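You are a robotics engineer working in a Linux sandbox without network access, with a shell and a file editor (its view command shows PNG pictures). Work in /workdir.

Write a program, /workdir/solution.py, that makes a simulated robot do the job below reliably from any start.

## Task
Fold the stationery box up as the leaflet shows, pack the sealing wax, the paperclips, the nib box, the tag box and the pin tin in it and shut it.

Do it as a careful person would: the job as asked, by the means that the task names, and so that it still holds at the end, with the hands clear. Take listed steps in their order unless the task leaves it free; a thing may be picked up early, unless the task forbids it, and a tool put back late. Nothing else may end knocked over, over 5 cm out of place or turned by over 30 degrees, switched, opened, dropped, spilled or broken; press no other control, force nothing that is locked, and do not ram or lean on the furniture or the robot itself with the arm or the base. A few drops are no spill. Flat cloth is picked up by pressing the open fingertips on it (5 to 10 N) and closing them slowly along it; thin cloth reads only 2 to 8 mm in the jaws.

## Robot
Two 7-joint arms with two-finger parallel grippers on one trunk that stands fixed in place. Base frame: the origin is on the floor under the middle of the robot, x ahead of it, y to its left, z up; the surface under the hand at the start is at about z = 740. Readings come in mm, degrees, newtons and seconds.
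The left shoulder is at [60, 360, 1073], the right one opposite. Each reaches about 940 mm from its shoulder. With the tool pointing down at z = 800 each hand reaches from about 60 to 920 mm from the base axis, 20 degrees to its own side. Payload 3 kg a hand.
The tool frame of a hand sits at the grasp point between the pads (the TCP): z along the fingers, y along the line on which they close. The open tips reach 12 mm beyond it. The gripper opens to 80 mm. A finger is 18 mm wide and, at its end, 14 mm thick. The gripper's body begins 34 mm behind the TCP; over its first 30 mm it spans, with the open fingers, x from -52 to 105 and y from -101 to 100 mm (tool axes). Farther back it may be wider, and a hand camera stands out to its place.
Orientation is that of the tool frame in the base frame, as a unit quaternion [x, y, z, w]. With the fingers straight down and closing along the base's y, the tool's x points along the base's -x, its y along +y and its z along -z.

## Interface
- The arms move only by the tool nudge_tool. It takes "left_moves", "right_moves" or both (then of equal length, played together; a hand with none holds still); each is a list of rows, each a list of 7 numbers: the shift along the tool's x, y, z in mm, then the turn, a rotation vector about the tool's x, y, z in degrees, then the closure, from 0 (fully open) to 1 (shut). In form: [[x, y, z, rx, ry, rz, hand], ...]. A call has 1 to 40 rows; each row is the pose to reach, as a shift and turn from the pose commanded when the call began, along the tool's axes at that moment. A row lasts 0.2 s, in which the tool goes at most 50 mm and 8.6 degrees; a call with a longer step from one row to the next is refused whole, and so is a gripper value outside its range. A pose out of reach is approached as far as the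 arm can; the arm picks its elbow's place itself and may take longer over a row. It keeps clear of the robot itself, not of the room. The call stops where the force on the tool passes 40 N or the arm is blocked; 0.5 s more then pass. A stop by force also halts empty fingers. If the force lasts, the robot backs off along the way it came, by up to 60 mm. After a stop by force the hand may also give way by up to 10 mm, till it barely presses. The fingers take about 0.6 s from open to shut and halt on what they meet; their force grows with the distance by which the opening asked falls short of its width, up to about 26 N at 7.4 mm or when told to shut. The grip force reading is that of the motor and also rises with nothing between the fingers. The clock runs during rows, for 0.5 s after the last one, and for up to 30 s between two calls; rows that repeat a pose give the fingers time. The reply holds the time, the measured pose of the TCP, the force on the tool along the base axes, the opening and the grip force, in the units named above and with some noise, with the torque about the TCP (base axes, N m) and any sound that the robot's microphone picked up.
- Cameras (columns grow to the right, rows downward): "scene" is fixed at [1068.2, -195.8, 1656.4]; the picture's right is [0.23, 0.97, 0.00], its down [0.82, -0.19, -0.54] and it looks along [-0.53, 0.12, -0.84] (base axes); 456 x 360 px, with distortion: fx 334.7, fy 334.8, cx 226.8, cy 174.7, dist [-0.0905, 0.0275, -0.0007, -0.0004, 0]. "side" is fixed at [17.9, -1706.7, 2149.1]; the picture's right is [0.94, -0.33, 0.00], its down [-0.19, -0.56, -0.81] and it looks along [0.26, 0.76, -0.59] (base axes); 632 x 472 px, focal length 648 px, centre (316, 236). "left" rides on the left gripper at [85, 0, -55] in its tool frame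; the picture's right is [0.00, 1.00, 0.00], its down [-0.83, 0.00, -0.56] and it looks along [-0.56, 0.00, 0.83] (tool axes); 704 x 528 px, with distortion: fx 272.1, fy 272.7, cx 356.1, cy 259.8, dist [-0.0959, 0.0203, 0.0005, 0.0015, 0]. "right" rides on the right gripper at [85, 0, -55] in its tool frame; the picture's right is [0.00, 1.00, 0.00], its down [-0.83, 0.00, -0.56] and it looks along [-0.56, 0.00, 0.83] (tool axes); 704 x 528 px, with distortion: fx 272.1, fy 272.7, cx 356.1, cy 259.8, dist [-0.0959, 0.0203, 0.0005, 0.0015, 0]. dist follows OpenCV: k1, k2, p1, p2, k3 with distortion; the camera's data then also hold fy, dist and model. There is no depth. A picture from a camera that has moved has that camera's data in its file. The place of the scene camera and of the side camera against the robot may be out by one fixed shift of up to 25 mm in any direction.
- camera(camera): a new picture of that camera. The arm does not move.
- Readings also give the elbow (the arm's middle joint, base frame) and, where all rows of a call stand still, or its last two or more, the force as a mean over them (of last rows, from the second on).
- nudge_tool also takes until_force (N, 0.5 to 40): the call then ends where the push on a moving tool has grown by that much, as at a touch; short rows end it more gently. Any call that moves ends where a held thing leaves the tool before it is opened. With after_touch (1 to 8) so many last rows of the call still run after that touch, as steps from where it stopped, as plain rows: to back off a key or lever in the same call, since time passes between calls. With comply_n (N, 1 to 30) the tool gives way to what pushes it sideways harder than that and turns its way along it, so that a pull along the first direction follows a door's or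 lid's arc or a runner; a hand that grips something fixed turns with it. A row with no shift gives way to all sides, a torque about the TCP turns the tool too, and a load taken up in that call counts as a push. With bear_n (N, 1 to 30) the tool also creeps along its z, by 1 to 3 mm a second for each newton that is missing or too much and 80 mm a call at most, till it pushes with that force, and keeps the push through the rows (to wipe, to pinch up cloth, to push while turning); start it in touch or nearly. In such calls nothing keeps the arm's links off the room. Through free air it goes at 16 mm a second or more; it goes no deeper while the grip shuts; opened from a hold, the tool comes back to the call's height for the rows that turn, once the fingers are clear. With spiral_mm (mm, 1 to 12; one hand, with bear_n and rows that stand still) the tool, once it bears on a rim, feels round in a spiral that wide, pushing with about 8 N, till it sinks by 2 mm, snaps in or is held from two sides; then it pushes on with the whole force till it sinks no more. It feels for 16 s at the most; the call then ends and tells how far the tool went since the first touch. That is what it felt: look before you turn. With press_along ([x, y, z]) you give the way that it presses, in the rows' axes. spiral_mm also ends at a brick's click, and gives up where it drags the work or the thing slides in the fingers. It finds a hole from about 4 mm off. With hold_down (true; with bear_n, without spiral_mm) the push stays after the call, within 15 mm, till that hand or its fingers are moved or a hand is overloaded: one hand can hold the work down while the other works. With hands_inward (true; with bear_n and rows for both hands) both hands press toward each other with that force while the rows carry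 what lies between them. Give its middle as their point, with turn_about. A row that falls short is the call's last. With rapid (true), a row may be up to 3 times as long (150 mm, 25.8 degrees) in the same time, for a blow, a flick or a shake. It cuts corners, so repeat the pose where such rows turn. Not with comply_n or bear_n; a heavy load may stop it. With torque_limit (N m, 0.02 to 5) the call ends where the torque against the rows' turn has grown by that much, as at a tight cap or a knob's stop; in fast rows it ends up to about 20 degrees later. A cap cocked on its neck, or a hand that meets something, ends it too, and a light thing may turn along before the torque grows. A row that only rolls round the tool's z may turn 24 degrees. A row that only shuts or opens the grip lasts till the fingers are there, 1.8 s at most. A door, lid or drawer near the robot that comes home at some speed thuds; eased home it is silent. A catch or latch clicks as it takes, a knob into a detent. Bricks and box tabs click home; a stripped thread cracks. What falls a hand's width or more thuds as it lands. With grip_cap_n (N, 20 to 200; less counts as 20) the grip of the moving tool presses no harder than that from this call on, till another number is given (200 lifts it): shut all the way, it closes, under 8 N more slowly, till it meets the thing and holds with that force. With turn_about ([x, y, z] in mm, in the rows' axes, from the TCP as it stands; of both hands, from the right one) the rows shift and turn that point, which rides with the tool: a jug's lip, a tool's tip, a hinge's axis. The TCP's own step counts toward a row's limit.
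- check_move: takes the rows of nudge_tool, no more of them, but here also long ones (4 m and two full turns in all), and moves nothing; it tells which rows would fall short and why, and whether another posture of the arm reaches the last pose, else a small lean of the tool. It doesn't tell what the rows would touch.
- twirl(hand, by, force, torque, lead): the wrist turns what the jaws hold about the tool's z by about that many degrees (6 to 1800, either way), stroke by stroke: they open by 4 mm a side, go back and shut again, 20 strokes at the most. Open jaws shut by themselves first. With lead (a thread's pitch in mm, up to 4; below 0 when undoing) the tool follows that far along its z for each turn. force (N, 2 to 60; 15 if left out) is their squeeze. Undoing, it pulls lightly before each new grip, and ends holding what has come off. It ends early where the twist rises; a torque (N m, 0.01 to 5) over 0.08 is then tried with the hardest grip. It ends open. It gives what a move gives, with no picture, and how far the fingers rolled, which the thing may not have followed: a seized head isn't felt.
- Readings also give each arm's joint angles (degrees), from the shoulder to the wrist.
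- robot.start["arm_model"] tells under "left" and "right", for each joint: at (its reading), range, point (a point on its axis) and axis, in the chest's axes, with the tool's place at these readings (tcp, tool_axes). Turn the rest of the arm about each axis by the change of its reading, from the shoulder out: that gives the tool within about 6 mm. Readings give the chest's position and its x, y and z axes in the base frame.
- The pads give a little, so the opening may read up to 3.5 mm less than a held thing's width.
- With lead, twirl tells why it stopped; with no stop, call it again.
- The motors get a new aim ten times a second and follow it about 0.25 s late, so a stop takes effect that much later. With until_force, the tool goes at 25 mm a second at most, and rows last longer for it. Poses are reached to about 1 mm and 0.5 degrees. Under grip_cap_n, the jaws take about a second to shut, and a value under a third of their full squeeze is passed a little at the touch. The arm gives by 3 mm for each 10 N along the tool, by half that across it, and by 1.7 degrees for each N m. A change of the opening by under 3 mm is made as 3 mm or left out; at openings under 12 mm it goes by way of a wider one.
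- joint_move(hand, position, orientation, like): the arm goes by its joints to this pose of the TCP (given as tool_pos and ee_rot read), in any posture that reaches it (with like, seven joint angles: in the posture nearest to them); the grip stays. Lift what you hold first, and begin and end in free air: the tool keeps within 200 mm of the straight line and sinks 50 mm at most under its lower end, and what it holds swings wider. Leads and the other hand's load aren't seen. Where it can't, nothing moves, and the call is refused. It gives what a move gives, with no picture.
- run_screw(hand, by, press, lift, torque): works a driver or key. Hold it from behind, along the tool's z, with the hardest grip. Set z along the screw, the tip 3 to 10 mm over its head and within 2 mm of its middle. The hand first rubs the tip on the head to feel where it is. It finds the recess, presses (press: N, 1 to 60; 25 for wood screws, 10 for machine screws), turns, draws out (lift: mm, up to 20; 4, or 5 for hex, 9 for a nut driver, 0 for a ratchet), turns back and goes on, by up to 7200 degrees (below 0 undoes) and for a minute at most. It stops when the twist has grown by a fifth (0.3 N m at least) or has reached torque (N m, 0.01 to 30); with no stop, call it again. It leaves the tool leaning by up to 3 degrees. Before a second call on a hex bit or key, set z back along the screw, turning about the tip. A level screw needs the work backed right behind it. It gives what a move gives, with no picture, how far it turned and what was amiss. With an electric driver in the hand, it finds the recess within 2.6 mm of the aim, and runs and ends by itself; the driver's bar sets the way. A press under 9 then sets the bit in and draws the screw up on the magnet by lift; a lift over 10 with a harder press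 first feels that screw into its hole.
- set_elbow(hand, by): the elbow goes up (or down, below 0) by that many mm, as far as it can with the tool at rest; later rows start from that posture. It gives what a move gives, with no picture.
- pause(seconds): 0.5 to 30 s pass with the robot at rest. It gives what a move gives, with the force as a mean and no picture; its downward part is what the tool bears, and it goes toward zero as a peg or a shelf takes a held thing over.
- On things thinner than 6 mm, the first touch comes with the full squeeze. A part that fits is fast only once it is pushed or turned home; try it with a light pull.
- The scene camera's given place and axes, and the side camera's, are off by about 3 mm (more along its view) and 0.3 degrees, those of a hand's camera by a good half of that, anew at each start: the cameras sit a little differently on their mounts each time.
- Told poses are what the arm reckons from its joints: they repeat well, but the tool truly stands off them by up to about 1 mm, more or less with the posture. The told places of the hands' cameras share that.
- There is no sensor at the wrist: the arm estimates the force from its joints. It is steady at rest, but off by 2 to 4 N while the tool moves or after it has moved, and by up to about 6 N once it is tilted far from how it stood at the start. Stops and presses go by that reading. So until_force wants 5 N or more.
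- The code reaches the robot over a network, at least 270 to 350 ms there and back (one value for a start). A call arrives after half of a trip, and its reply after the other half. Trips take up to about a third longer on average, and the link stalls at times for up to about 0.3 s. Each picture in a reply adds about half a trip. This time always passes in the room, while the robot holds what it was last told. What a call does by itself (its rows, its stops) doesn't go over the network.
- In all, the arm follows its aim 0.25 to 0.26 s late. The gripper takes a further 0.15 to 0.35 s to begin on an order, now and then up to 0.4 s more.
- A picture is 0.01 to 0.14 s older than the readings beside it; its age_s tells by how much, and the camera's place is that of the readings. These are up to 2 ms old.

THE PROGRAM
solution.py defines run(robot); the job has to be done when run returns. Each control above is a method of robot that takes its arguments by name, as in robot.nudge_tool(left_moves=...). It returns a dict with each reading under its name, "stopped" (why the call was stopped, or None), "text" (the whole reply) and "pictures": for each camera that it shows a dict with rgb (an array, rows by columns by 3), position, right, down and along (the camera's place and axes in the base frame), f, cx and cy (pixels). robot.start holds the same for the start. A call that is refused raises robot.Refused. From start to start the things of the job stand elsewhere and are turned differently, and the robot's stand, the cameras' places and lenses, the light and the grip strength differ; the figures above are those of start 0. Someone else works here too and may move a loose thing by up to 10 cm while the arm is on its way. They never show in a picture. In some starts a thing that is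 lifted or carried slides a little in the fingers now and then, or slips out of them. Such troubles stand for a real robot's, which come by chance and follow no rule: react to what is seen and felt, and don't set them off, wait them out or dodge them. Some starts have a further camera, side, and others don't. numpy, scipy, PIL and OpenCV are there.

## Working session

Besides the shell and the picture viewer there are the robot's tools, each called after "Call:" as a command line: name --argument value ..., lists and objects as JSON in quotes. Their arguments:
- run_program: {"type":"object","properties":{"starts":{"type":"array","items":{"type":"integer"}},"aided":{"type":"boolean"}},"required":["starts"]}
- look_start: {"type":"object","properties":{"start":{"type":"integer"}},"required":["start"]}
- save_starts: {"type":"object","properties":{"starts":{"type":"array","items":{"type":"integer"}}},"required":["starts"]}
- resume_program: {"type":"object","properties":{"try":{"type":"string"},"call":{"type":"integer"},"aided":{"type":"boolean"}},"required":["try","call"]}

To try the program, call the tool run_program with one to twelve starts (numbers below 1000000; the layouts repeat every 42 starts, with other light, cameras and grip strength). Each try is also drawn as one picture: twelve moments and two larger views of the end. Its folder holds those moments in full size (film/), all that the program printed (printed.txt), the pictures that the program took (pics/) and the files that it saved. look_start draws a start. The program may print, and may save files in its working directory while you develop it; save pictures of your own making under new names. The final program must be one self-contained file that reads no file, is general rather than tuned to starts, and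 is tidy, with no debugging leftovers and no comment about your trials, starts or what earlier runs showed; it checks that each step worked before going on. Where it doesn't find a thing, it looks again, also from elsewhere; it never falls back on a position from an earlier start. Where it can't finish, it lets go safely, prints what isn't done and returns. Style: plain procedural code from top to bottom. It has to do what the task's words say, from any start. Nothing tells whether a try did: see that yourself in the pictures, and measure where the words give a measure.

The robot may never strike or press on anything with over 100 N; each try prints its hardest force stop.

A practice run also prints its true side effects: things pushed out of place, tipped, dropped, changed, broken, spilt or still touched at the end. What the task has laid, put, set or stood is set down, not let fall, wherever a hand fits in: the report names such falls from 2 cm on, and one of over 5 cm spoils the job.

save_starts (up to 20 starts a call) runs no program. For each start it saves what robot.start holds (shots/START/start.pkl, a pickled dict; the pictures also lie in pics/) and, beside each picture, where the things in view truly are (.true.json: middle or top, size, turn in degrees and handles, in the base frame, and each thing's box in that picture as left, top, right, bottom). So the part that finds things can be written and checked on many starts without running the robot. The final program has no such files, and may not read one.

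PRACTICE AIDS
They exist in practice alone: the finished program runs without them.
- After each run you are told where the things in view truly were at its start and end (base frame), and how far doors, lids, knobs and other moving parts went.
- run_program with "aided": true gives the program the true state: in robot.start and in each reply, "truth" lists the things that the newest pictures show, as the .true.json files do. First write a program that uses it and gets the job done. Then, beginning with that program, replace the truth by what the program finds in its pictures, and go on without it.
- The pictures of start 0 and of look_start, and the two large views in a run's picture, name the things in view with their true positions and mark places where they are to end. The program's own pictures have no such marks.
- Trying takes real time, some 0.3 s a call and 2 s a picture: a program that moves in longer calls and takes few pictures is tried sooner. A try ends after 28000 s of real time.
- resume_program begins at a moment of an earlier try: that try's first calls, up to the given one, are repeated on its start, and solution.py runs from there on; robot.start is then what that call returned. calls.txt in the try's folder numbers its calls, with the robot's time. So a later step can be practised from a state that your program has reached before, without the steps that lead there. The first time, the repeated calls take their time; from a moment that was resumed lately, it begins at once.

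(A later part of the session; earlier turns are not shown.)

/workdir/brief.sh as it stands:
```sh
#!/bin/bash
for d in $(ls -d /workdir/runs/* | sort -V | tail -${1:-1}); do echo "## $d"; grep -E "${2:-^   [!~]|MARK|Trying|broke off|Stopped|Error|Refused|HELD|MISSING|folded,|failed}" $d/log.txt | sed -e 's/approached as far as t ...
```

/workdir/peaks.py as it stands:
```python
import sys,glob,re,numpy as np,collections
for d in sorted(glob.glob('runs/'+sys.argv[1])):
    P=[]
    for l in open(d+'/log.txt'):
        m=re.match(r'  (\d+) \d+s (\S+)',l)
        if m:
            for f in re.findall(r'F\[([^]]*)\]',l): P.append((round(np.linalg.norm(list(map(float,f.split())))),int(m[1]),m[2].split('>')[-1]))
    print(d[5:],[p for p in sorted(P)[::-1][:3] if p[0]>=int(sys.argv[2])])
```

```bash
cd /workdir; python3 lifts3.py '106_*'; ./brief.sh 12 '^   ! .*(leant|limit|blocked)|broke off|Stopped|Error|failed|The box is'; python3 peaks.py '106_*' 32
```

```text
side 24 bad 5 F hist ok [(4, 1), (8, 2), (10, 5), (11, 3), (12, 3), (13, 2), (14, 1), (15, 1), (18, 1)]
    ('106_start138', 5.9, 1, 5.9, 9, 11, 8, 2, 4.0, False)
    ('106_start226', 6.1, 1, 6.4, 7, 10, 2, 1, 4.0, False)
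    ('106_start252', 5.4, 0, 4.9, 16, 16, 3, 2, 0, False)
    ('106_start256', 5.6, 4, 5.6, 11, 11, 8, 1, 0, False)
    ('106_start264', 5.6, 0, 5.4, 15, 15, 4, 2, 0, False)
wing 24 bad 1 F hist ok [(8, 1), (9, 2), (10, 2), (11, 8), (12, 3), (13, 4), (14, 2), (15, 1)]
    ('106_start138', 6.1, -1, 5.8, 7, 11, 1, 1, 6.0, False)
flap 12 bad 0 F hist ok [(11, 2), (12, 1), (13, 1), (14, 4), (15, 3), (17, 1)]
front 12 bad 0 F hist ok [(10, 1), (11, 5), (12, 1), (13, 4), (14, 1)]
## /workdir/runs/106_start126
The box is folded, packed and shut.

## /workdir/runs/106_start138
The box is folded, packed and shut.

## /workdir/runs/106_start153
The box is folded, packed and shut.

## /workdir/runs/106_start159
The box is folded, packed and shut.

## /workdir/runs/106_start169
A step broke off: the sealing wax has moved.
The box is folded, packed and shut.

## /workdir/runs/106_start226
The box is folded, packed and shut.

## /workdir/runs/106_start229
A step broke off: stopped in row 7 (right hand): the held thing left the tool
The box is folded, packed and shut.

## /workdir/runs/106_start241
The box is folded, packed and shut.

## /workdir/runs/106_start252
The box is folded, packed and shut.

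## /workdir/runs/106_start256
The box is folded, packed and shut.

## /workdir/runs/106_start260
A step broke off: the sealing wax has moved.
The box is folded, packed and shut.

## /workdir/runs/106_start264
The box is folded, packed and shut.

106_start126 []
106_start138 []
106_start153 []
106_start159 []
106_start169 []
106_start226 []
106_start229 []
106_start241 []
106_start252 []
106_start256 []
106_start260 []
106_start264 []
```

```bash
cd /workdir; for s in 138 226 252 256 264 126 159; do echo "## $s"; grep -E "feel_table>press" runs/106_start$s/log.txt | cut -c1-110; grep -E "lift_edge|fold_up>press" runs/106_start$s/log.txt | awk '{print}' | sed -n '9,30p' | grep -E "lift_edge" | head -12 | cut -c1-130; done; python3 lifts3.py '106_*' v | head -8
```

```text
## 138
  98 180s feel_table>press |r [13.4 -204.7 7.7] F[1 0 0] | 
  99 182s feel_table>press |r [13.6 -205.4 3.7] F[-1 -1  6] | 
  107 197s feel_table>press |l [13.8 344.9 8.1] F[0 1 1] | 
  108 199s feel_table>press |l [13.2 345.2 4.2] F[-2  1  8] | 
  142 277s lift_edge>reach_edge |r [-160.1 -52.8 14.1] F[ 0  1 -1] | 
  143 278s lift_edge>reach_edge |r [-160.2 -52.9 5.9] F[1 2 1] | 
  144 280s fold_up>lift_edge |r [-152.3 -53.7 5.8] F[-9 -1  7] | 
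  145 282s fold_up>lift_edge |r [-151.7 -53.7 5.9] F[-11  -2   8] | 575.8 -73.2 -3.5
  146 284s fold_up>lift_edge |r [-139.3 -53.3 32.0] F[ 1  2 -2] | 578.2 -74.2 -2.9 side-=4
  147 286s fold_up>lift_edge |r [-155.7 -54.0 39.4] F[ 1  1 -2] | 
  207 459s lift_edge>reach_edge |r [13.8 -198.6 12.3] F[1 0 0] | 580.0 -74.8 -2.6
  208 461s lift_edge>reach_edge |r [13.9 -198.8 4.1] F[ 1 -1  2] | 
  209 463s raise_front_wall>lift_edge |r [13.4 -191.3 4.0] F[  1 -13   4] | 
  210 464s raise_front_wall>lift_edge |r [13.5 -191.1 4.0] F[  1 -13   4] | 
  211 468s raise_front_wall>lift_edge |r [13.1 -163.8 50.1] F[-1 -8  2] | roll=46 inner=16
  212 469s raise_front_wall>lift_edge |r [13.5 -171.5 59.3] F[ 0 -1 -2] | roll=19 inner=2
## 226
  162 281s feel_table>press |r [11.9 -205.3 7.3] F[-1  2  2] | 
  163 283s feel_table>press |r [12.9 -204.8 4.3] F[-4  0  9] | 
  182 314s feel_table>press |l [13.5 346.5 8.3] F[1 0 0] | 
  183 316s feel_table>press |l [13.8 346.3 3.6] F[0 3 7] | 
  211 365s fold_up>lift_edge |r [155.0 -52.8 36.9] F[-1  0 -1] | side+=12
  241 429s lift_edge>reach_edge |r [-160.5 -53.7 14.2] F[0 0 1] | 
  242 431s lift_edge>reach_edge |r [-160.0 -52.9 6.1] F[0 1 1] | 
  243 433s fold_up>lift_edge |r [-149.8 -52.8 6.6] F[-7  0 -1] | 609.0 -71.6 0.8
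  244 434s fold_up>lift_edge |r [-147.3 -53.6 6.4] F[-10  -2   2] | 610.6 -71.8 1.1
  245 437s fold_up>lift_edge |r [-136.5 -52.9 33.2] F[-1  0 -3] | side-=4
  246 438s fold_up>lift_edge |r [-155.8 -52.8 39.7] F[1 2 0] | 
  362 705s lift_edge>reach_edge |r [12.9 -198.2 11.9] F[0 1 1] | 
  363 706s lift_edge>reach_edge |r [12.8 -198.0 4.3] F[-2  1  1] | 
  364 708s raise_front_wall>lift_edge |r [12.9 -192.3 4.1] F[-2 -9  0] | 
  365 710s raise_front_wall>lift_edge |r [13.3 -191.8 4.1] F[ -2 -11   0] | 
  366 713s raise_front_wall>lift_edge |r [14.0 -165.1 51.0] F[-3 -7  3] | front=2 roll=44 inner=15
## 252
  96 176s feel_table>press |r [14.2 -205.5 7.5] F[-1  0  0] | 
  97 178s feel_table>press |r [14.7 -204.4 3.8] F[-2 -1  4] | 
  105 194s feel_table>press |l [13.6 345.5 8.4] F[1 0 1] | 
  106 196s feel_table>press |l [13.2 345.4 3.9] F[0 1 8] | 
  140 271s lift_edge>reach_edge |r [-161.4 -52.9 14.0] F[0 1 2] | 
  141 273s lift_edge>reach_edge |r [-160.0 -52.4 5.4] F[0 2 0] | 
  142 275s fold_up>lift_edge |r [-153.7 -53.6 4.9] F[-16   1   4] | 
  143 276s fold_up>lift_edge |r [-153.7 -53.6 4.9] F[-16   1   3] | 
  144 279s fold_up>lift_edge |r [-138.9 -53.0 32.9] F[-1  2  1] | 548.8 -73.4 2.1
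  145 280s fold_up>lift_edge |r [-155.1 -53.6 39.3] F[ 0  3 -1] | 
  204 449s lift_edge>reach_edge |r [13.6 -198.5 11.8] F[-1 -1  0] | 
  205 451s lift_edge>reach_edge |r [13.6 -198.4 4.2] F[ 0 -1  1] | 
  206 453s raise_front_wall>lift_edge |r [13.4 -192.4 4.0] F[  1 -14   4] | 
  207 454s raise_front_wall>lift_edge |r [13.4 -192.2 4.0] F[  1 -13   3] | 
  208 458s raise_front_wall>lift_edge |r [14.0 -163.8 50.9] F[ 0 -5  2] | 550.6 -72.8 2.4 roll=47 inner=15
  209 459s raise_front_wall>lift_edge |r [13.4 -172.4 60.2] F[-1  1 -2] | roll=20 inner=-0
## 256
  86 160s feel_table>press |r [13.6 -205.6 8.0] F[0 1 1] | 
  87 162s feel_table>press |r [14.0 -205.4 3.9] F[-2 -2  8] | 
  95 177s feel_table>press |l [13.5 345.0 7.8] F[-3  0 -1] | 
  96 179s feel_table>press |l [13.3 345.0 3.9] F[-4  0  6] | 
  112 209s fold_up>lift_edge |r [155.8 -53.4 36.0] F[ 0 -1  2] | side+=13
  131 256s lift_edge>reach_edge |r [-160.5 -52.5 13.6] F[-1 -1  3] | 
  132 257s lift_edge>reach_edge |r [-160.4 -53.2 5.6] F[ 0 -2  4] | 
  133 259s fold_up>lift_edge |r [-151.7 -53.8 5.6] F[-11  -2   8] | 
  134 260s fold_up>lift_edge |r [-151.6 -53.8 5.6] F[-11  -2   8] | 
  135 263s fold_up>lift_edge |r [-140.0 -53.0 31.4] F[ 1 -1  2] | 566.2 -71.6 -2.1
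  136 264s fold_up>lift_edge |r [-155.6 -53.6 39.4] F[0 0 2] | 
  198 438s lift_edge>reach_edge |r [12.6 -198.2 11.8] F[1 0 3] | 
  199 440s lift_edge>reach_edge |r [13.1 -198.4 3.8] F[1 0 3] | 568.4 -72.2 -1.8
  200 441s raise_front_wall>lift_edge |r [14.4 -191.1 3.7] F[ -1 -12   6] | 
  201 443s raise_front_wall>lift_edge |r [14.2 -190.9 3.7] F[  0 -11   5] | 
  202 446s raise_front_wall>lift_edge |r [13.8 -163.3 50.2] F[-1 -7  3] | 568.8 -70.6 -1.5 roll=48 inner=15
## 264
  86 155s feel_table>press |r [13.5 -205.6 6.9] F[ 0 -1  1] | 
  87 157s feel_table>press |r [13.2 -205.6 3.8] F[ 1 -4  6] | 
  95 172s feel_table>press |l [12.4 345.5 7.6] F[-1  0  1] | 
  96 175s feel_table>press |l [10.9 345.2 3.7] F[-5  2  8] | 
  129 250s lift_edge>reach_edge |r [-160.7 -53.4 13.8] F[ 0 -2  1] | 
  130 252s lift_edge>reach_edge |r [-159.6 -52.1 5.6] F[ 0 -1  0] | 
  131 253s fold_up>lift_edge |r [-155.2 -52.1 5.4] F[-15  -3   4] | 
  132 254s fold_up>lift_edge |r [-155.2 -52.1 5.4] F[-15  -3   4] | 
  133 257s fold_up>lift_edge |r [-139.7 -52.6 32.7] F[ 0 -2 -1] | 571.0 -70.0 -4.2
  134 258s fold_up>lift_edge |r [-154.9 -53.0 39.5] F[ 1 -1  1] | 
  193 429s lift_edge>reach_edge |r [13.6 -198.5 11.5] F[ 0 -2  0] | 
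  194 430s lift_edge>reach_edge |r [13.8 -198.1 4.0] F[ 0 -2  2] | 
  195 432s raise_front_wall>lift_edge |r [14.3 -191.4 4.1] F[  1 -13   4] | 
  196 434s raise_front_wall>lift_edge |r [14.3 -191.3 4.1] F[  1 -13   4] | 
  197 437s raise_front_wall>lift_edge |r [13.6 -163.4 50.0] F[ 0 -7  4] | 575.4 -69.4 -3.2 roll=47 inner=15
  198 439s raise_front_wall>lift_edge |r [13.7 -172.1 59.3] F[ 1 -1  0] | roll=20 inner=1
## 126
  107 190s feel_table>press |r [14.2 -205.2 7.6] F[1 0 2] | 
  108 192s feel_table>press |r [14.2 -205.1 3.9] F[-2  0 10] | 
  116 207s feel_table>press |l [13.3 344.7 7.5] F[-2  1  0] | 
  117 209s feel_table>press |l [13.0 344.1 3.9] F[-4  2  8] | 
  151 284s lift_edge>reach_edge |r [-160.8 -53.2 14.4] F[0 1 2] | 
  152 286s lift_edge>reach_edge |r [-160.0 -52.7 5.8] F[0 1 2] | 
  153 288s fold_up>lift_edge |r [-150.6 -53.7 5.8] F[-10  -2   7] | 553.0 -72.2 2.3
  154 289s fold_up>lift_edge |r [-149.9 -54.1 5.5] F[-11  -2   7] | 
  155 291s fold_up>lift_edge |r [-140.9 -53.8 31.4] F[-8 -3 -1] | 554.8 -72.4 2.7 side-=32
  156 292s fold_up>lift_edge |r [-155.1 -53.0 38.8] F[2 1 0] | side-=11
  217 463s lift_edge>reach_edge |r [13.4 -198.9 11.7] F[0 0 1] | 
  218 465s lift_edge>reach_edge |r [13.7 -198.4 4.4] F[1 0 5] | 
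  219 466s raise_front_wall>lift_edge |r [13.5 -191.0 4.2] F[  0 -12   5] | 
  220 468s raise_front_wall>lift_edge |r [13.5 -190.8 4.2] F[  0 -12   5] | 
  221 472s raise_front_wall>lift_edge |r [13.1 -163.0 50.6] F[-1 -7  3] | 557.4 -71.8 3.0 roll=48 inner=15
  222 473s raise_front_wall>lift_edge |r [13.1 -171.6 59.4] F[0 2 0] | roll=20 inner=1
## 159
  75 137s feel_table>press |r [14.3 -205.9 8.0] F[2 1 1] | 
  76 139s feel_table>press |r [13.6 -206.0 4.5] F[-1 -1 10] | 
  77 140s feel_table>press |r [13.7 -206.0 4.5] F[0 0 5] | 
  85 156s feel_table>press |l [13.5 345.2 7.6] F[ 0 -1  0] | 
  86 158s feel_table>press |l [13.4 345.3 3.9] F[ 0 -1  7] | 
  119 233s lift_edge>reach_edge |r [-160.3 -52.8 14.2] F[1 1 1] | 
  120 235s lift_edge>reach_edge |r [-160.0 -53.7 6.2] F[1 0 3] | 
  121 237s fold_up>lift_edge |r [-152.5 -53.7 6.2] F[-8 -2  7] | 
  122 238s fold_up>lift_edge |r [-152.2 -53.7 6.2] F[-10  -2   8] | 
  123 241s fold_up>lift_edge |r [-141.6 -53.9 30.6] F[-6 -2  0] | 559.4 -71.2 1.8 side-=29
  124 242s fold_up>lift_edge |r [-155.0 -53.4 39.5] F[0 0 1] | side-=9
  184 416s lift_edge>reach_edge |r [13.0 -198.0 11.6] F[1 0 1] | 561.0 -71.6 1.5
  185 418s lift_edge>reach_edge |r [13.6 -198.5 4.4] F[ 1  0 -1] | 
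  186 420s raise_front_wall>lift_edge |r [13.6 -191.4 4.4] F[ -1 -11   1] | 
  187 421s raise_front_wall>lift_edge |r [13.8 -191.2 4.5] F[ -1 -10   1] | 
  188 425s raise_front_wall>lift_edge |r [14.0 -163.7 50.7] F[ 0 -6  4] | roll=47 inner=16
  189 426s raise_front_wall>lift_edge |r [13.5 -171.7 59.5] F[ 1 -1  0] | roll=20 inner=2
side 24 bad 5 F hist ok [(4, 1), (8, 2), (10, 5), (11, 3), (12, 3), (13, 2), (14, 1), (15, 1), (18, 1)]
    ('106_start138', 5.9, 1, 5.9, 9, 11, 8, 2, 4.0, False)
    ('106_start226', 6.1, 1, 6.4, 7, 10, 2, 1, 4.0, False)
    ('106_start252', 5.4, 0, 4.9, 16, 16, 3, 2, 0, False)
    ('106_start256', 5.6, 4, 5.6, 11, 11, 8, 1, 0, False)
    ('106_start264', 5.6, 0, 5.4, 15, 15, 4, 2, 0, False)
[(3.8, 4, 5.1, 10, 13, 1, 9, 35.0), (5.8, 2, 5.5, 10, 11, 7, 8, 32.0), (3.8, 4, 4.3, 11, 10, -1, 7, 33.0), (5.9, 1, 5.9, 9, 11, 8, 2, 4.0), (3.6, 2, 4.4, 14, 14, 0, 11, 36.0), (5.9, 0, 5.8, 6, 8, 2, 7, 31.0), (4.8, 4, 5.5, 11, 13, 1, 10, 35.0), (6.2, 3, 6.2, 8, 10, 8, 6, 29.0), (2.8, 3, 2.9, 5, 4, 1, 6, 33.0), (4.7, 0, 4.7, 16, 18, 3, 7, 34.0), (4.2, 2, 4.4, 11, 12, 0, 9, 34.0), (6.1, 1, 6.4, 7, 10, 2, 1, 4.0), (3.2, 4, 3.2, 10, 10, 1, 6, 34.0), (5.0, 3, 5.1, 15, 15, 6, 10, 31.0), (4.0, 1, 4.2, 10, 12, 0, 9, 33.0), (5.8, 0, 5.6, 6, 8, 2, 5, 31.0), (3.4, 3, 4.0, 10, 11, 1, 8, 34.0), (5.4, 0, 4.9, 16, 16, 3, 2, 0), (3.7, 6, 4.5, 10, 12, 4, 10, 35.0), (5.6, 4, 5.6, 11, 11, 8, 1, 0), (4.2, 2, 4.2, 10, 10, -2, 9, 34.0), (5.6, -1, 4.8, 7, 10, 2, 7, 33.0), (3.9, 1, 4.5, 9, 11, 0, 10, 35.0), (5.6, 0, 5.4, 15, 15, 4, 2, 0)]
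wing 24 bad 1 F hist ok [(8, 1), (9, 2), (10, 2), (11, 8), (12, 3), (13, 4), (14, 2), (15, 1)]
```

```bash
cd /workdir; python3 lifts2.py '09[4-9]_*,101_*' | grep -v '^\[' | cut -c1-220; for s in 138 256 264; do echo "## $s"; awk '/fold_up>lift_edge/{c++} c>=5 && c<=8' runs/106_start$s/log.txt | head -14 | cut -c1-150; done; grep -n "SIDE_X\b.*=\|SIDE_LENGTH.*=" src/10_model.py; cat te.py
```

```text
side 86 bad 10 F hist ok [(8, 3), (9, 1), (10, 8), (11, 10), (12, 13), (13, 12), (14, 11), (15, 8), (16, 6), (17, 1), (18, 2), (19, 1)]
    ('094_start126', 5.9, 2, 5.4, 10, 4, 1, 8.0, False)
    ('094_start129', 6.2, 0, 5.8, 6, -2, 2, 0, False)
    ('094_start131', 6.5, 1, 5.7, 8, -1, 2, 0, False)
    ('094_start138', 7.0, -1, 6.7, 10, 1, 1, 2.0, False)
    ('097_start152', 5.7, 0, 5.8, 10, 0, 1, 9.0, False)
    ('097_start159', 6.4, 2, 6.4, 16, 10, 1, 5.0, False)
    ('098_start136', 6.0, 1, 6.1, 9, 4, 1, 4.0, False)
    ('098_start165', 5.8, -1, 5.8, 13, 3, 1, 6.0, False)
    ('098_start195', 5.4, -1, 6.0, 11, 4, 1, 4.0, False)
    ('101_start226', 6.8, 2, 6.8, 12, 6, 1, 8.0, False)
wing 85 bad 4 F hist ok [(7, 1), (8, 2), (9, 4), (10, 6), (11, 12), (12, 9), (13, 9), (14, 10), (15, 8), (16, 9), (17, 8), (18, 1), (19, 1), (20, 1)]
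    ('094_start127', 6.4, 3, 6.3, 10, 4, 3, 0, False)
    ('097_start153', 6.5, -1, 6.6, 8, 1, 1, 2.0, False)
    ('098_start163', 5.8, 2, 5.7, 9, 3, 2, 6.0, False)
    ('101_start226', 5.7, 2, 5.7, 15, 8, 1, 0, False)
flap 42 bad 0 F hist ok [(10, 1), (11, 3), (12, 2), (13, 9), (14, 9), (15, 6), (16, 6), (17, 3), (18, 2), (19, 1)]
front 54 bad 11 F hist ok [(9, 2), (10, 2), (11, 5), (12, 7), (13, 12), (14, 2), (15, 9), (16, 4)]
    ('094_start126', 4.2, 3, 5.0, 13, 3, 2, 0, False)
    ('096_start148', 4.8, 2, 4.1, 11, 1, 1, 0, False)
    ('097_start169', 4.1, 0, 4.6, 14, -1, 2, 0, False)
    ('097_start169', 5.2, -1, 4.8, 13, 0, 3, 0, False)
    ('098_start132', 4.0, -1, 4.8, 11, 2, 1, 0, False)
    ('101_start229', 4.0, 2, 4.7, 16, 3, 1, 0, False)
    ('101_start229', 4.2, 1, 4.1, 2, 0, 2, 0, True)
    ('101_start229', 4.4, 2, 4.6, 14, 2, 1, 0, False)
    ('101_start229', 5.6, 2, 5.1, 1, 1, 2, 0, True)
    ('101_start229', 5.1, 1, 4.6, 1, 0, 1, 0, True)
    ('101_start241', 5.2, 0, 5.4, 3, 0, 1, 0, True)
## 138
  144 280s fold_up>lift_edge |r [-152.3 -53.7 5.8] F[-9 -1  7] | 
  145 282s fold_up>lift_edge |r [-151.7 -53.7 5.9] F[-11  -2   8] | 575.8 -73.2 -3.5
  146 284s fold_up>lift_edge |r [-139.3 -53.3 32.0] F[ 1  2 -2] | 578.2 -74.2 -2.9 side-=4
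  147 286s fold_up>lift_edge |r [-155.7 -54.0 39.4] F[ 1  1 -2] | 
LOOK 149 577.4 -73.2 -3.3 side-=7 ERR -0.8 1.0 -0.4 side-=2 0.4s
  150 289s fold_up>reach_edge |r [-159.9 -52.5 13.3] F[1 1 1] | 
  151 291s fold_up>reach_edge |r [-160.2 -53.5 5.8] F[0 2 2] | 
  152 293s fold_side>fold_up |r [-151.4 -52.7 6.8] F[-6  2 -1] | 
  153 299s fold_side>fold_up |r [-70.8 -52.7 26.4] F[-10  -1  17] | side-=145 fe-=-21 be-=-21
  154 305s fold_up>wait |l [26.8 70.2 3.3] F[ 3  2 24] w80 |r [-70.2 -53.0 25.9] F[-8  0 16] | side-=147 fe-=-26 be-=-28
  155 308s fold_side>fold_up |r [-155.7 -54.0 40.2] F[ 2  0 -1] | side-=86 fe-=-11 be-=-13
  156 316s look_from_home>go_home |l [-55.7 299.3 252.8] F[0 0 0] w80 |r [-27.8 -158.8 253.1] F[ 1  0 -2] w80 | 
  157 317s look_from_home>go_home |l [-55.7 299.3 252.9] F[0 0 0] w80 |r [-27.8 -158.9 253.1] F[ 1  0 -1] w80 | 
LOOK 159 577.9 -74.6 -2.7 side-=116 ERR -0.4 -0.4 -0.3 side-=30 0.7s
## 256
  133 259s fold_up>lift_edge |r [-151.7 -53.8 5.6] F[-11  -2   8] | 
  134 260s fold_up>lift_edge |r [-151.6 -53.8 5.6] F[-11  -2   8] | 
  135 263s fold_up>lift_edge |r [-140.0 -53.0 31.4] F[ 1 -1  2] | 566.2 -71.6 -2.1
  136 264s fold_up>lift_edge |r [-155.6 -53.6 39.4] F[0 0 2] | 
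LOOK 138 565.5 -71.5 -2.2 side-=5 ERR -0.7 0.1 -0.1 side-=5 0.4s
  139 268s fold_up>reach_edge |r [-160.3 -53.2 13.0] F[0 0 5] | 
  140 269s fold_up>reach_edge |r [-159.9 -53.6 5.6] F[ 0 -1  8] | 
  141 271s fold_side>fold_up |r [-150.9 -53.2 5.5] F[-9 -2  6] | 
  142 277s fold_side>fold_up |r [-70.6 -52.6 25.6] F[-13  -2  20] | 568.4 -72.4 -1.6 side-=146 fe-=-23 be-=-23
  143 284s fold_up>wait |l [27.0 68.3 2.6] F[ 4  1 19] w80 |r [-70.3 -52.6 25.3] F[-11  -1  21] | be-=-28
  144 286s fold_side>fold_up |r [-154.8 -53.9 40.1] F[ 1 -2  3] | side-=86 fe-=-10 be-=-13
  145 294s look_from_home>go_home |l [-38.4 300.7 252.9] F[ 0  2 -1] w80 |r [-18.2 -160.1 251.7] F[0 0 2] w80 | 
  146 295s look_from_home>go_home |l [-38.4 300.6 252.9] F[ 0  2 -1] w80 |r [-18.3 -160.1 251.8] F[0 0 2] w80 | 
LOOK 148 566.1 -73.0 -1.7 side-=113 ERR -1.2 -1.2 -0.1 side-=27 0.5s
## 264
  131 253s fold_up>lift_edge |r [-155.2 -52.1 5.4] F[-15  -3   4] | 
  132 254s fold_up>lift_edge |r [-155.2 -52.1 5.4] F[-15  -3   4] | 
  133 257s fold_up>lift_edge |r [-139.7 -52.6 32.7] F[ 0 -2 -1] | 571.0 -70.0 -4.2
  134 258s fold_up>lift_edge |r [-154.9 -53.0 39.5] F[ 1 -1  1] | 
LOOK 136 571.2 -69.8 -4.3 side-=2 ERR 0.2 0.2 -0.1 side-=2 0.4s
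  137 262s fold_up>reach_edge |r [-159.8 -53.1 13.8] F[ 2 -2  1] | 
  138 264s fold_up>reach_edge |r [-159.7 -52.4 5.9] F[ 1 -1  1] | 
  139 265s fold_side>fold_up |r [-151.5 -52.1 6.6] F[-7 -5  1] | 
  140 272s fold_side>fold_up |r [-70.8 -51.6 26.0] F[-11  -2  17] | 573.6 -70.8 -3.7 side-=146 fe-=-22 be-=-22
  141 278s fold_up>wait |l [26.5 68.6 3.3] F[ 4  0 20] w80 |r [-70.5 -51.6 25.6] F[-10  -1  17] | be-=-28
  142 281s fold_side>fold_up |r [-155.0 -53.1 39.8] F[ 1 -1  0] | side-=86 fe-=-10 be-=-13
  143 288s look_from_home>go_home |l [-53.4 297.2 252.1] F[-1  1  0] w80 |r [-17.6 -161.9 251.9] F[ 1 -2  1] w80 | 
  144 289s look_from_home>go_home |l [-53.4 297.2 252.1] F[-1  1  0] w80 |r [-17.6 -161.9 251.9] F[ 1 -2  1] w80 | 
LOOK 146 572.2 -70.2 -3.8 side-=117 ERR -1.0 0.1 -0.1 side-=31 0.6s
30:SIDE_X, SIDE_LENGTH = 96.5, 48.5
import sys,glob,pickle,numpy as np
import solution as S
from solution import *
seen=set(); o=[]
for pat in sys.argv[1].split(','):
  for d in sorted(glob.glob('runs/'+pat)):
    n=int(d.split('start')[1])
    if n%42 in seen: continue
    try: st=pickle.load(open(d+'/states.pkl','rb'))
    except OSError: continue
    seen.add(n%42); s=st[min(st)]
    vars(job).update({k:(np.float64(v) if isinstance(v,np.ndarray) and v.dtype==np.float16 else v) for k,v in s.items()})
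    g=working_place(); job.box=g; nr=near_side()
    e=at_points(job.to_edge,in_base(g,[151*nr-66*EY,138*nr+254*EY]))
    o.append((g['x'],f"L{n%42} x{g['x']} a{(g['yaw']+90)%180-90} e{e[0]:.0f},{e[1]:.0f} r{room_round(g):.0f}"))
print(' | '.join(x for _,x in sorted(o)),file=sys.stdout) if False else sys.stdout.write(' | '.join(x for _,x in sorted(o))+'\n')
```

```bash
cd /workdir; ls pics | head -50
```

```text
--
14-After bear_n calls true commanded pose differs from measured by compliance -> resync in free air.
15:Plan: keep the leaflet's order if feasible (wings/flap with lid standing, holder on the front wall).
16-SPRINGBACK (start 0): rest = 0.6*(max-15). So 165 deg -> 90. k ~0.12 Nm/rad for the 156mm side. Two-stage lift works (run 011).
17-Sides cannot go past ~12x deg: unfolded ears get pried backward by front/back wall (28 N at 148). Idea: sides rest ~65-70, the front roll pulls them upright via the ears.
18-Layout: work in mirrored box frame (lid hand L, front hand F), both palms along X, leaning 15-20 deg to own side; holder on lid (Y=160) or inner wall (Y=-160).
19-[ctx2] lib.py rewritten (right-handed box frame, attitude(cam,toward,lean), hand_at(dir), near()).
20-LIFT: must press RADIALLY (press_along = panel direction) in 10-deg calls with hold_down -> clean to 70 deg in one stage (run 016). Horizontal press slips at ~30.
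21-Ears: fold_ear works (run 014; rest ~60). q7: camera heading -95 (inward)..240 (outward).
--
87-NOTE: ./brief.sh N = last N run folders (use 12, not the run number!)
88:097_153: palm struck the leaflet stand (40 N x2): headroom was only a soft cost
89-098 (161-167,195,132,136): 9/10; 166 (layout 40) stuck on far tin (898,-131)
90-[ctx12] 100: FINAL unaided 12/12 on 210,213,217,221,226,229,233,237,241,244,247,250 (solution_100.py); 229 had two 40 N stops
91-101: 229 failed (front edge lift 5x, holder 40 N); 241 tin wrongly seen tilted 5x. 102: lift tests MUST flatten the panel between trials (edge stays 2.3 mm up; then catch is 92/92 even at 3 N)
92-103: catch at 12 deg is sure; real failures = vertex slips on the plateau (15-30 deg), panel snaps flat. Idea: pre-lift into dead band (3 deg) so FACE gets under the edge
93-105: lift failure = contact flips over the card's top when vertex is >0.9 above table and push is 16 N (hull sinks .15 mm/N into card). Fix: touch-calibrate table level per hand, slide on table, force-fed push 11 N
a.png
b.png
lay0.png
lay1.png
leaf5.png
m0.png
m1.png
m10.png
m11.png
m12.png
m2.png
m3.png
m5.png
m6.png
m7.png
m8.png
m9.png
```

View /workdir/pics/leaf5.png

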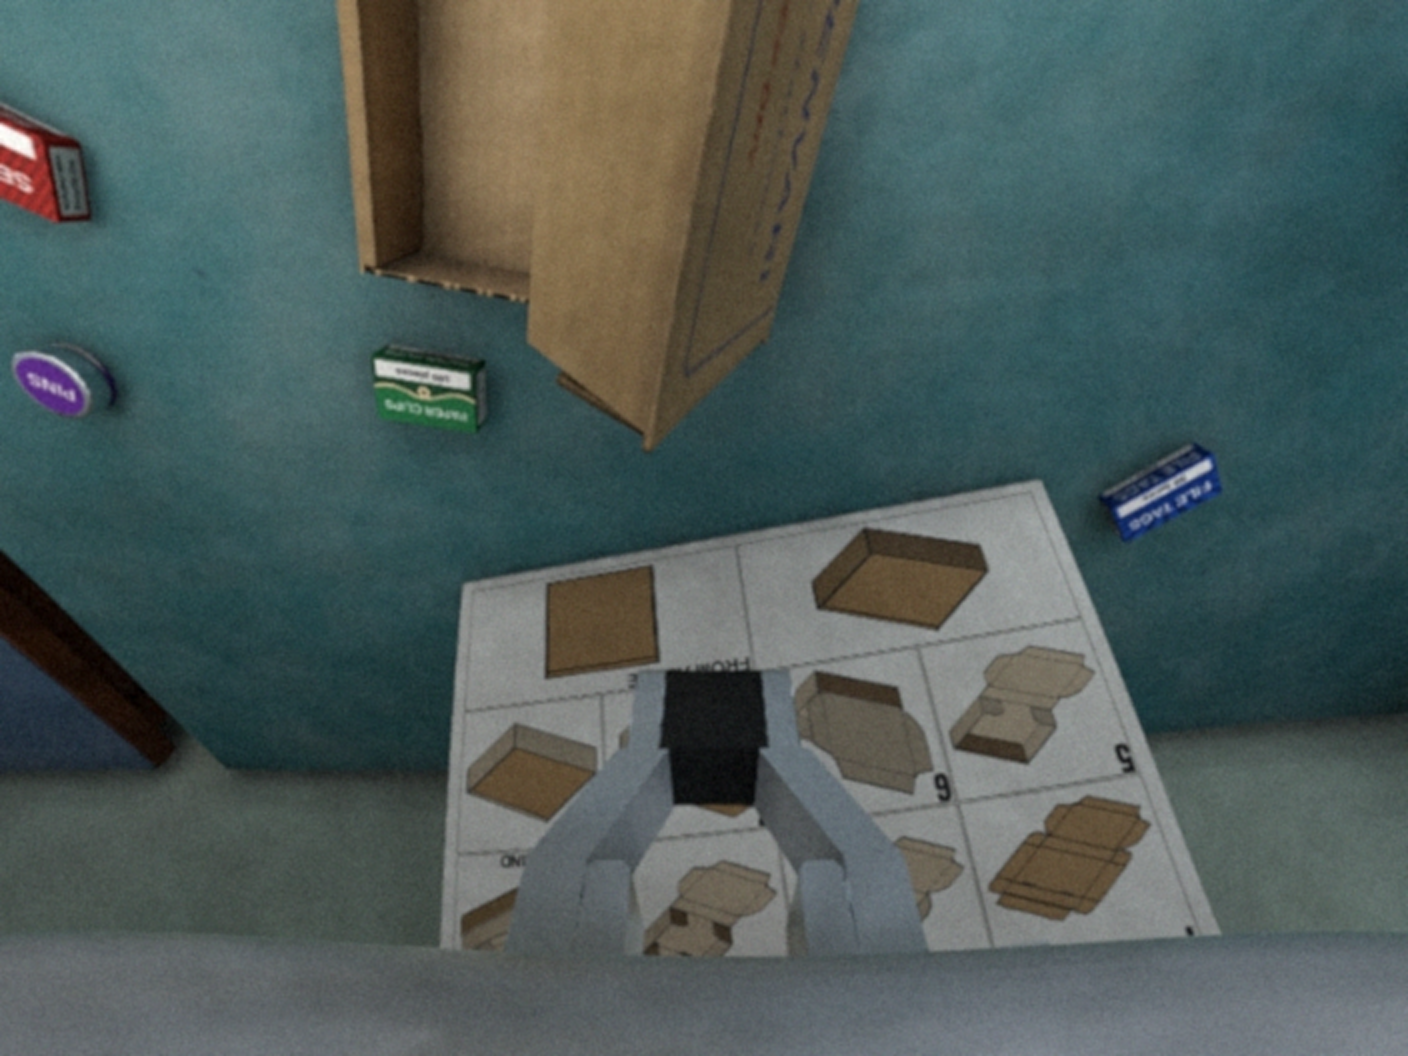

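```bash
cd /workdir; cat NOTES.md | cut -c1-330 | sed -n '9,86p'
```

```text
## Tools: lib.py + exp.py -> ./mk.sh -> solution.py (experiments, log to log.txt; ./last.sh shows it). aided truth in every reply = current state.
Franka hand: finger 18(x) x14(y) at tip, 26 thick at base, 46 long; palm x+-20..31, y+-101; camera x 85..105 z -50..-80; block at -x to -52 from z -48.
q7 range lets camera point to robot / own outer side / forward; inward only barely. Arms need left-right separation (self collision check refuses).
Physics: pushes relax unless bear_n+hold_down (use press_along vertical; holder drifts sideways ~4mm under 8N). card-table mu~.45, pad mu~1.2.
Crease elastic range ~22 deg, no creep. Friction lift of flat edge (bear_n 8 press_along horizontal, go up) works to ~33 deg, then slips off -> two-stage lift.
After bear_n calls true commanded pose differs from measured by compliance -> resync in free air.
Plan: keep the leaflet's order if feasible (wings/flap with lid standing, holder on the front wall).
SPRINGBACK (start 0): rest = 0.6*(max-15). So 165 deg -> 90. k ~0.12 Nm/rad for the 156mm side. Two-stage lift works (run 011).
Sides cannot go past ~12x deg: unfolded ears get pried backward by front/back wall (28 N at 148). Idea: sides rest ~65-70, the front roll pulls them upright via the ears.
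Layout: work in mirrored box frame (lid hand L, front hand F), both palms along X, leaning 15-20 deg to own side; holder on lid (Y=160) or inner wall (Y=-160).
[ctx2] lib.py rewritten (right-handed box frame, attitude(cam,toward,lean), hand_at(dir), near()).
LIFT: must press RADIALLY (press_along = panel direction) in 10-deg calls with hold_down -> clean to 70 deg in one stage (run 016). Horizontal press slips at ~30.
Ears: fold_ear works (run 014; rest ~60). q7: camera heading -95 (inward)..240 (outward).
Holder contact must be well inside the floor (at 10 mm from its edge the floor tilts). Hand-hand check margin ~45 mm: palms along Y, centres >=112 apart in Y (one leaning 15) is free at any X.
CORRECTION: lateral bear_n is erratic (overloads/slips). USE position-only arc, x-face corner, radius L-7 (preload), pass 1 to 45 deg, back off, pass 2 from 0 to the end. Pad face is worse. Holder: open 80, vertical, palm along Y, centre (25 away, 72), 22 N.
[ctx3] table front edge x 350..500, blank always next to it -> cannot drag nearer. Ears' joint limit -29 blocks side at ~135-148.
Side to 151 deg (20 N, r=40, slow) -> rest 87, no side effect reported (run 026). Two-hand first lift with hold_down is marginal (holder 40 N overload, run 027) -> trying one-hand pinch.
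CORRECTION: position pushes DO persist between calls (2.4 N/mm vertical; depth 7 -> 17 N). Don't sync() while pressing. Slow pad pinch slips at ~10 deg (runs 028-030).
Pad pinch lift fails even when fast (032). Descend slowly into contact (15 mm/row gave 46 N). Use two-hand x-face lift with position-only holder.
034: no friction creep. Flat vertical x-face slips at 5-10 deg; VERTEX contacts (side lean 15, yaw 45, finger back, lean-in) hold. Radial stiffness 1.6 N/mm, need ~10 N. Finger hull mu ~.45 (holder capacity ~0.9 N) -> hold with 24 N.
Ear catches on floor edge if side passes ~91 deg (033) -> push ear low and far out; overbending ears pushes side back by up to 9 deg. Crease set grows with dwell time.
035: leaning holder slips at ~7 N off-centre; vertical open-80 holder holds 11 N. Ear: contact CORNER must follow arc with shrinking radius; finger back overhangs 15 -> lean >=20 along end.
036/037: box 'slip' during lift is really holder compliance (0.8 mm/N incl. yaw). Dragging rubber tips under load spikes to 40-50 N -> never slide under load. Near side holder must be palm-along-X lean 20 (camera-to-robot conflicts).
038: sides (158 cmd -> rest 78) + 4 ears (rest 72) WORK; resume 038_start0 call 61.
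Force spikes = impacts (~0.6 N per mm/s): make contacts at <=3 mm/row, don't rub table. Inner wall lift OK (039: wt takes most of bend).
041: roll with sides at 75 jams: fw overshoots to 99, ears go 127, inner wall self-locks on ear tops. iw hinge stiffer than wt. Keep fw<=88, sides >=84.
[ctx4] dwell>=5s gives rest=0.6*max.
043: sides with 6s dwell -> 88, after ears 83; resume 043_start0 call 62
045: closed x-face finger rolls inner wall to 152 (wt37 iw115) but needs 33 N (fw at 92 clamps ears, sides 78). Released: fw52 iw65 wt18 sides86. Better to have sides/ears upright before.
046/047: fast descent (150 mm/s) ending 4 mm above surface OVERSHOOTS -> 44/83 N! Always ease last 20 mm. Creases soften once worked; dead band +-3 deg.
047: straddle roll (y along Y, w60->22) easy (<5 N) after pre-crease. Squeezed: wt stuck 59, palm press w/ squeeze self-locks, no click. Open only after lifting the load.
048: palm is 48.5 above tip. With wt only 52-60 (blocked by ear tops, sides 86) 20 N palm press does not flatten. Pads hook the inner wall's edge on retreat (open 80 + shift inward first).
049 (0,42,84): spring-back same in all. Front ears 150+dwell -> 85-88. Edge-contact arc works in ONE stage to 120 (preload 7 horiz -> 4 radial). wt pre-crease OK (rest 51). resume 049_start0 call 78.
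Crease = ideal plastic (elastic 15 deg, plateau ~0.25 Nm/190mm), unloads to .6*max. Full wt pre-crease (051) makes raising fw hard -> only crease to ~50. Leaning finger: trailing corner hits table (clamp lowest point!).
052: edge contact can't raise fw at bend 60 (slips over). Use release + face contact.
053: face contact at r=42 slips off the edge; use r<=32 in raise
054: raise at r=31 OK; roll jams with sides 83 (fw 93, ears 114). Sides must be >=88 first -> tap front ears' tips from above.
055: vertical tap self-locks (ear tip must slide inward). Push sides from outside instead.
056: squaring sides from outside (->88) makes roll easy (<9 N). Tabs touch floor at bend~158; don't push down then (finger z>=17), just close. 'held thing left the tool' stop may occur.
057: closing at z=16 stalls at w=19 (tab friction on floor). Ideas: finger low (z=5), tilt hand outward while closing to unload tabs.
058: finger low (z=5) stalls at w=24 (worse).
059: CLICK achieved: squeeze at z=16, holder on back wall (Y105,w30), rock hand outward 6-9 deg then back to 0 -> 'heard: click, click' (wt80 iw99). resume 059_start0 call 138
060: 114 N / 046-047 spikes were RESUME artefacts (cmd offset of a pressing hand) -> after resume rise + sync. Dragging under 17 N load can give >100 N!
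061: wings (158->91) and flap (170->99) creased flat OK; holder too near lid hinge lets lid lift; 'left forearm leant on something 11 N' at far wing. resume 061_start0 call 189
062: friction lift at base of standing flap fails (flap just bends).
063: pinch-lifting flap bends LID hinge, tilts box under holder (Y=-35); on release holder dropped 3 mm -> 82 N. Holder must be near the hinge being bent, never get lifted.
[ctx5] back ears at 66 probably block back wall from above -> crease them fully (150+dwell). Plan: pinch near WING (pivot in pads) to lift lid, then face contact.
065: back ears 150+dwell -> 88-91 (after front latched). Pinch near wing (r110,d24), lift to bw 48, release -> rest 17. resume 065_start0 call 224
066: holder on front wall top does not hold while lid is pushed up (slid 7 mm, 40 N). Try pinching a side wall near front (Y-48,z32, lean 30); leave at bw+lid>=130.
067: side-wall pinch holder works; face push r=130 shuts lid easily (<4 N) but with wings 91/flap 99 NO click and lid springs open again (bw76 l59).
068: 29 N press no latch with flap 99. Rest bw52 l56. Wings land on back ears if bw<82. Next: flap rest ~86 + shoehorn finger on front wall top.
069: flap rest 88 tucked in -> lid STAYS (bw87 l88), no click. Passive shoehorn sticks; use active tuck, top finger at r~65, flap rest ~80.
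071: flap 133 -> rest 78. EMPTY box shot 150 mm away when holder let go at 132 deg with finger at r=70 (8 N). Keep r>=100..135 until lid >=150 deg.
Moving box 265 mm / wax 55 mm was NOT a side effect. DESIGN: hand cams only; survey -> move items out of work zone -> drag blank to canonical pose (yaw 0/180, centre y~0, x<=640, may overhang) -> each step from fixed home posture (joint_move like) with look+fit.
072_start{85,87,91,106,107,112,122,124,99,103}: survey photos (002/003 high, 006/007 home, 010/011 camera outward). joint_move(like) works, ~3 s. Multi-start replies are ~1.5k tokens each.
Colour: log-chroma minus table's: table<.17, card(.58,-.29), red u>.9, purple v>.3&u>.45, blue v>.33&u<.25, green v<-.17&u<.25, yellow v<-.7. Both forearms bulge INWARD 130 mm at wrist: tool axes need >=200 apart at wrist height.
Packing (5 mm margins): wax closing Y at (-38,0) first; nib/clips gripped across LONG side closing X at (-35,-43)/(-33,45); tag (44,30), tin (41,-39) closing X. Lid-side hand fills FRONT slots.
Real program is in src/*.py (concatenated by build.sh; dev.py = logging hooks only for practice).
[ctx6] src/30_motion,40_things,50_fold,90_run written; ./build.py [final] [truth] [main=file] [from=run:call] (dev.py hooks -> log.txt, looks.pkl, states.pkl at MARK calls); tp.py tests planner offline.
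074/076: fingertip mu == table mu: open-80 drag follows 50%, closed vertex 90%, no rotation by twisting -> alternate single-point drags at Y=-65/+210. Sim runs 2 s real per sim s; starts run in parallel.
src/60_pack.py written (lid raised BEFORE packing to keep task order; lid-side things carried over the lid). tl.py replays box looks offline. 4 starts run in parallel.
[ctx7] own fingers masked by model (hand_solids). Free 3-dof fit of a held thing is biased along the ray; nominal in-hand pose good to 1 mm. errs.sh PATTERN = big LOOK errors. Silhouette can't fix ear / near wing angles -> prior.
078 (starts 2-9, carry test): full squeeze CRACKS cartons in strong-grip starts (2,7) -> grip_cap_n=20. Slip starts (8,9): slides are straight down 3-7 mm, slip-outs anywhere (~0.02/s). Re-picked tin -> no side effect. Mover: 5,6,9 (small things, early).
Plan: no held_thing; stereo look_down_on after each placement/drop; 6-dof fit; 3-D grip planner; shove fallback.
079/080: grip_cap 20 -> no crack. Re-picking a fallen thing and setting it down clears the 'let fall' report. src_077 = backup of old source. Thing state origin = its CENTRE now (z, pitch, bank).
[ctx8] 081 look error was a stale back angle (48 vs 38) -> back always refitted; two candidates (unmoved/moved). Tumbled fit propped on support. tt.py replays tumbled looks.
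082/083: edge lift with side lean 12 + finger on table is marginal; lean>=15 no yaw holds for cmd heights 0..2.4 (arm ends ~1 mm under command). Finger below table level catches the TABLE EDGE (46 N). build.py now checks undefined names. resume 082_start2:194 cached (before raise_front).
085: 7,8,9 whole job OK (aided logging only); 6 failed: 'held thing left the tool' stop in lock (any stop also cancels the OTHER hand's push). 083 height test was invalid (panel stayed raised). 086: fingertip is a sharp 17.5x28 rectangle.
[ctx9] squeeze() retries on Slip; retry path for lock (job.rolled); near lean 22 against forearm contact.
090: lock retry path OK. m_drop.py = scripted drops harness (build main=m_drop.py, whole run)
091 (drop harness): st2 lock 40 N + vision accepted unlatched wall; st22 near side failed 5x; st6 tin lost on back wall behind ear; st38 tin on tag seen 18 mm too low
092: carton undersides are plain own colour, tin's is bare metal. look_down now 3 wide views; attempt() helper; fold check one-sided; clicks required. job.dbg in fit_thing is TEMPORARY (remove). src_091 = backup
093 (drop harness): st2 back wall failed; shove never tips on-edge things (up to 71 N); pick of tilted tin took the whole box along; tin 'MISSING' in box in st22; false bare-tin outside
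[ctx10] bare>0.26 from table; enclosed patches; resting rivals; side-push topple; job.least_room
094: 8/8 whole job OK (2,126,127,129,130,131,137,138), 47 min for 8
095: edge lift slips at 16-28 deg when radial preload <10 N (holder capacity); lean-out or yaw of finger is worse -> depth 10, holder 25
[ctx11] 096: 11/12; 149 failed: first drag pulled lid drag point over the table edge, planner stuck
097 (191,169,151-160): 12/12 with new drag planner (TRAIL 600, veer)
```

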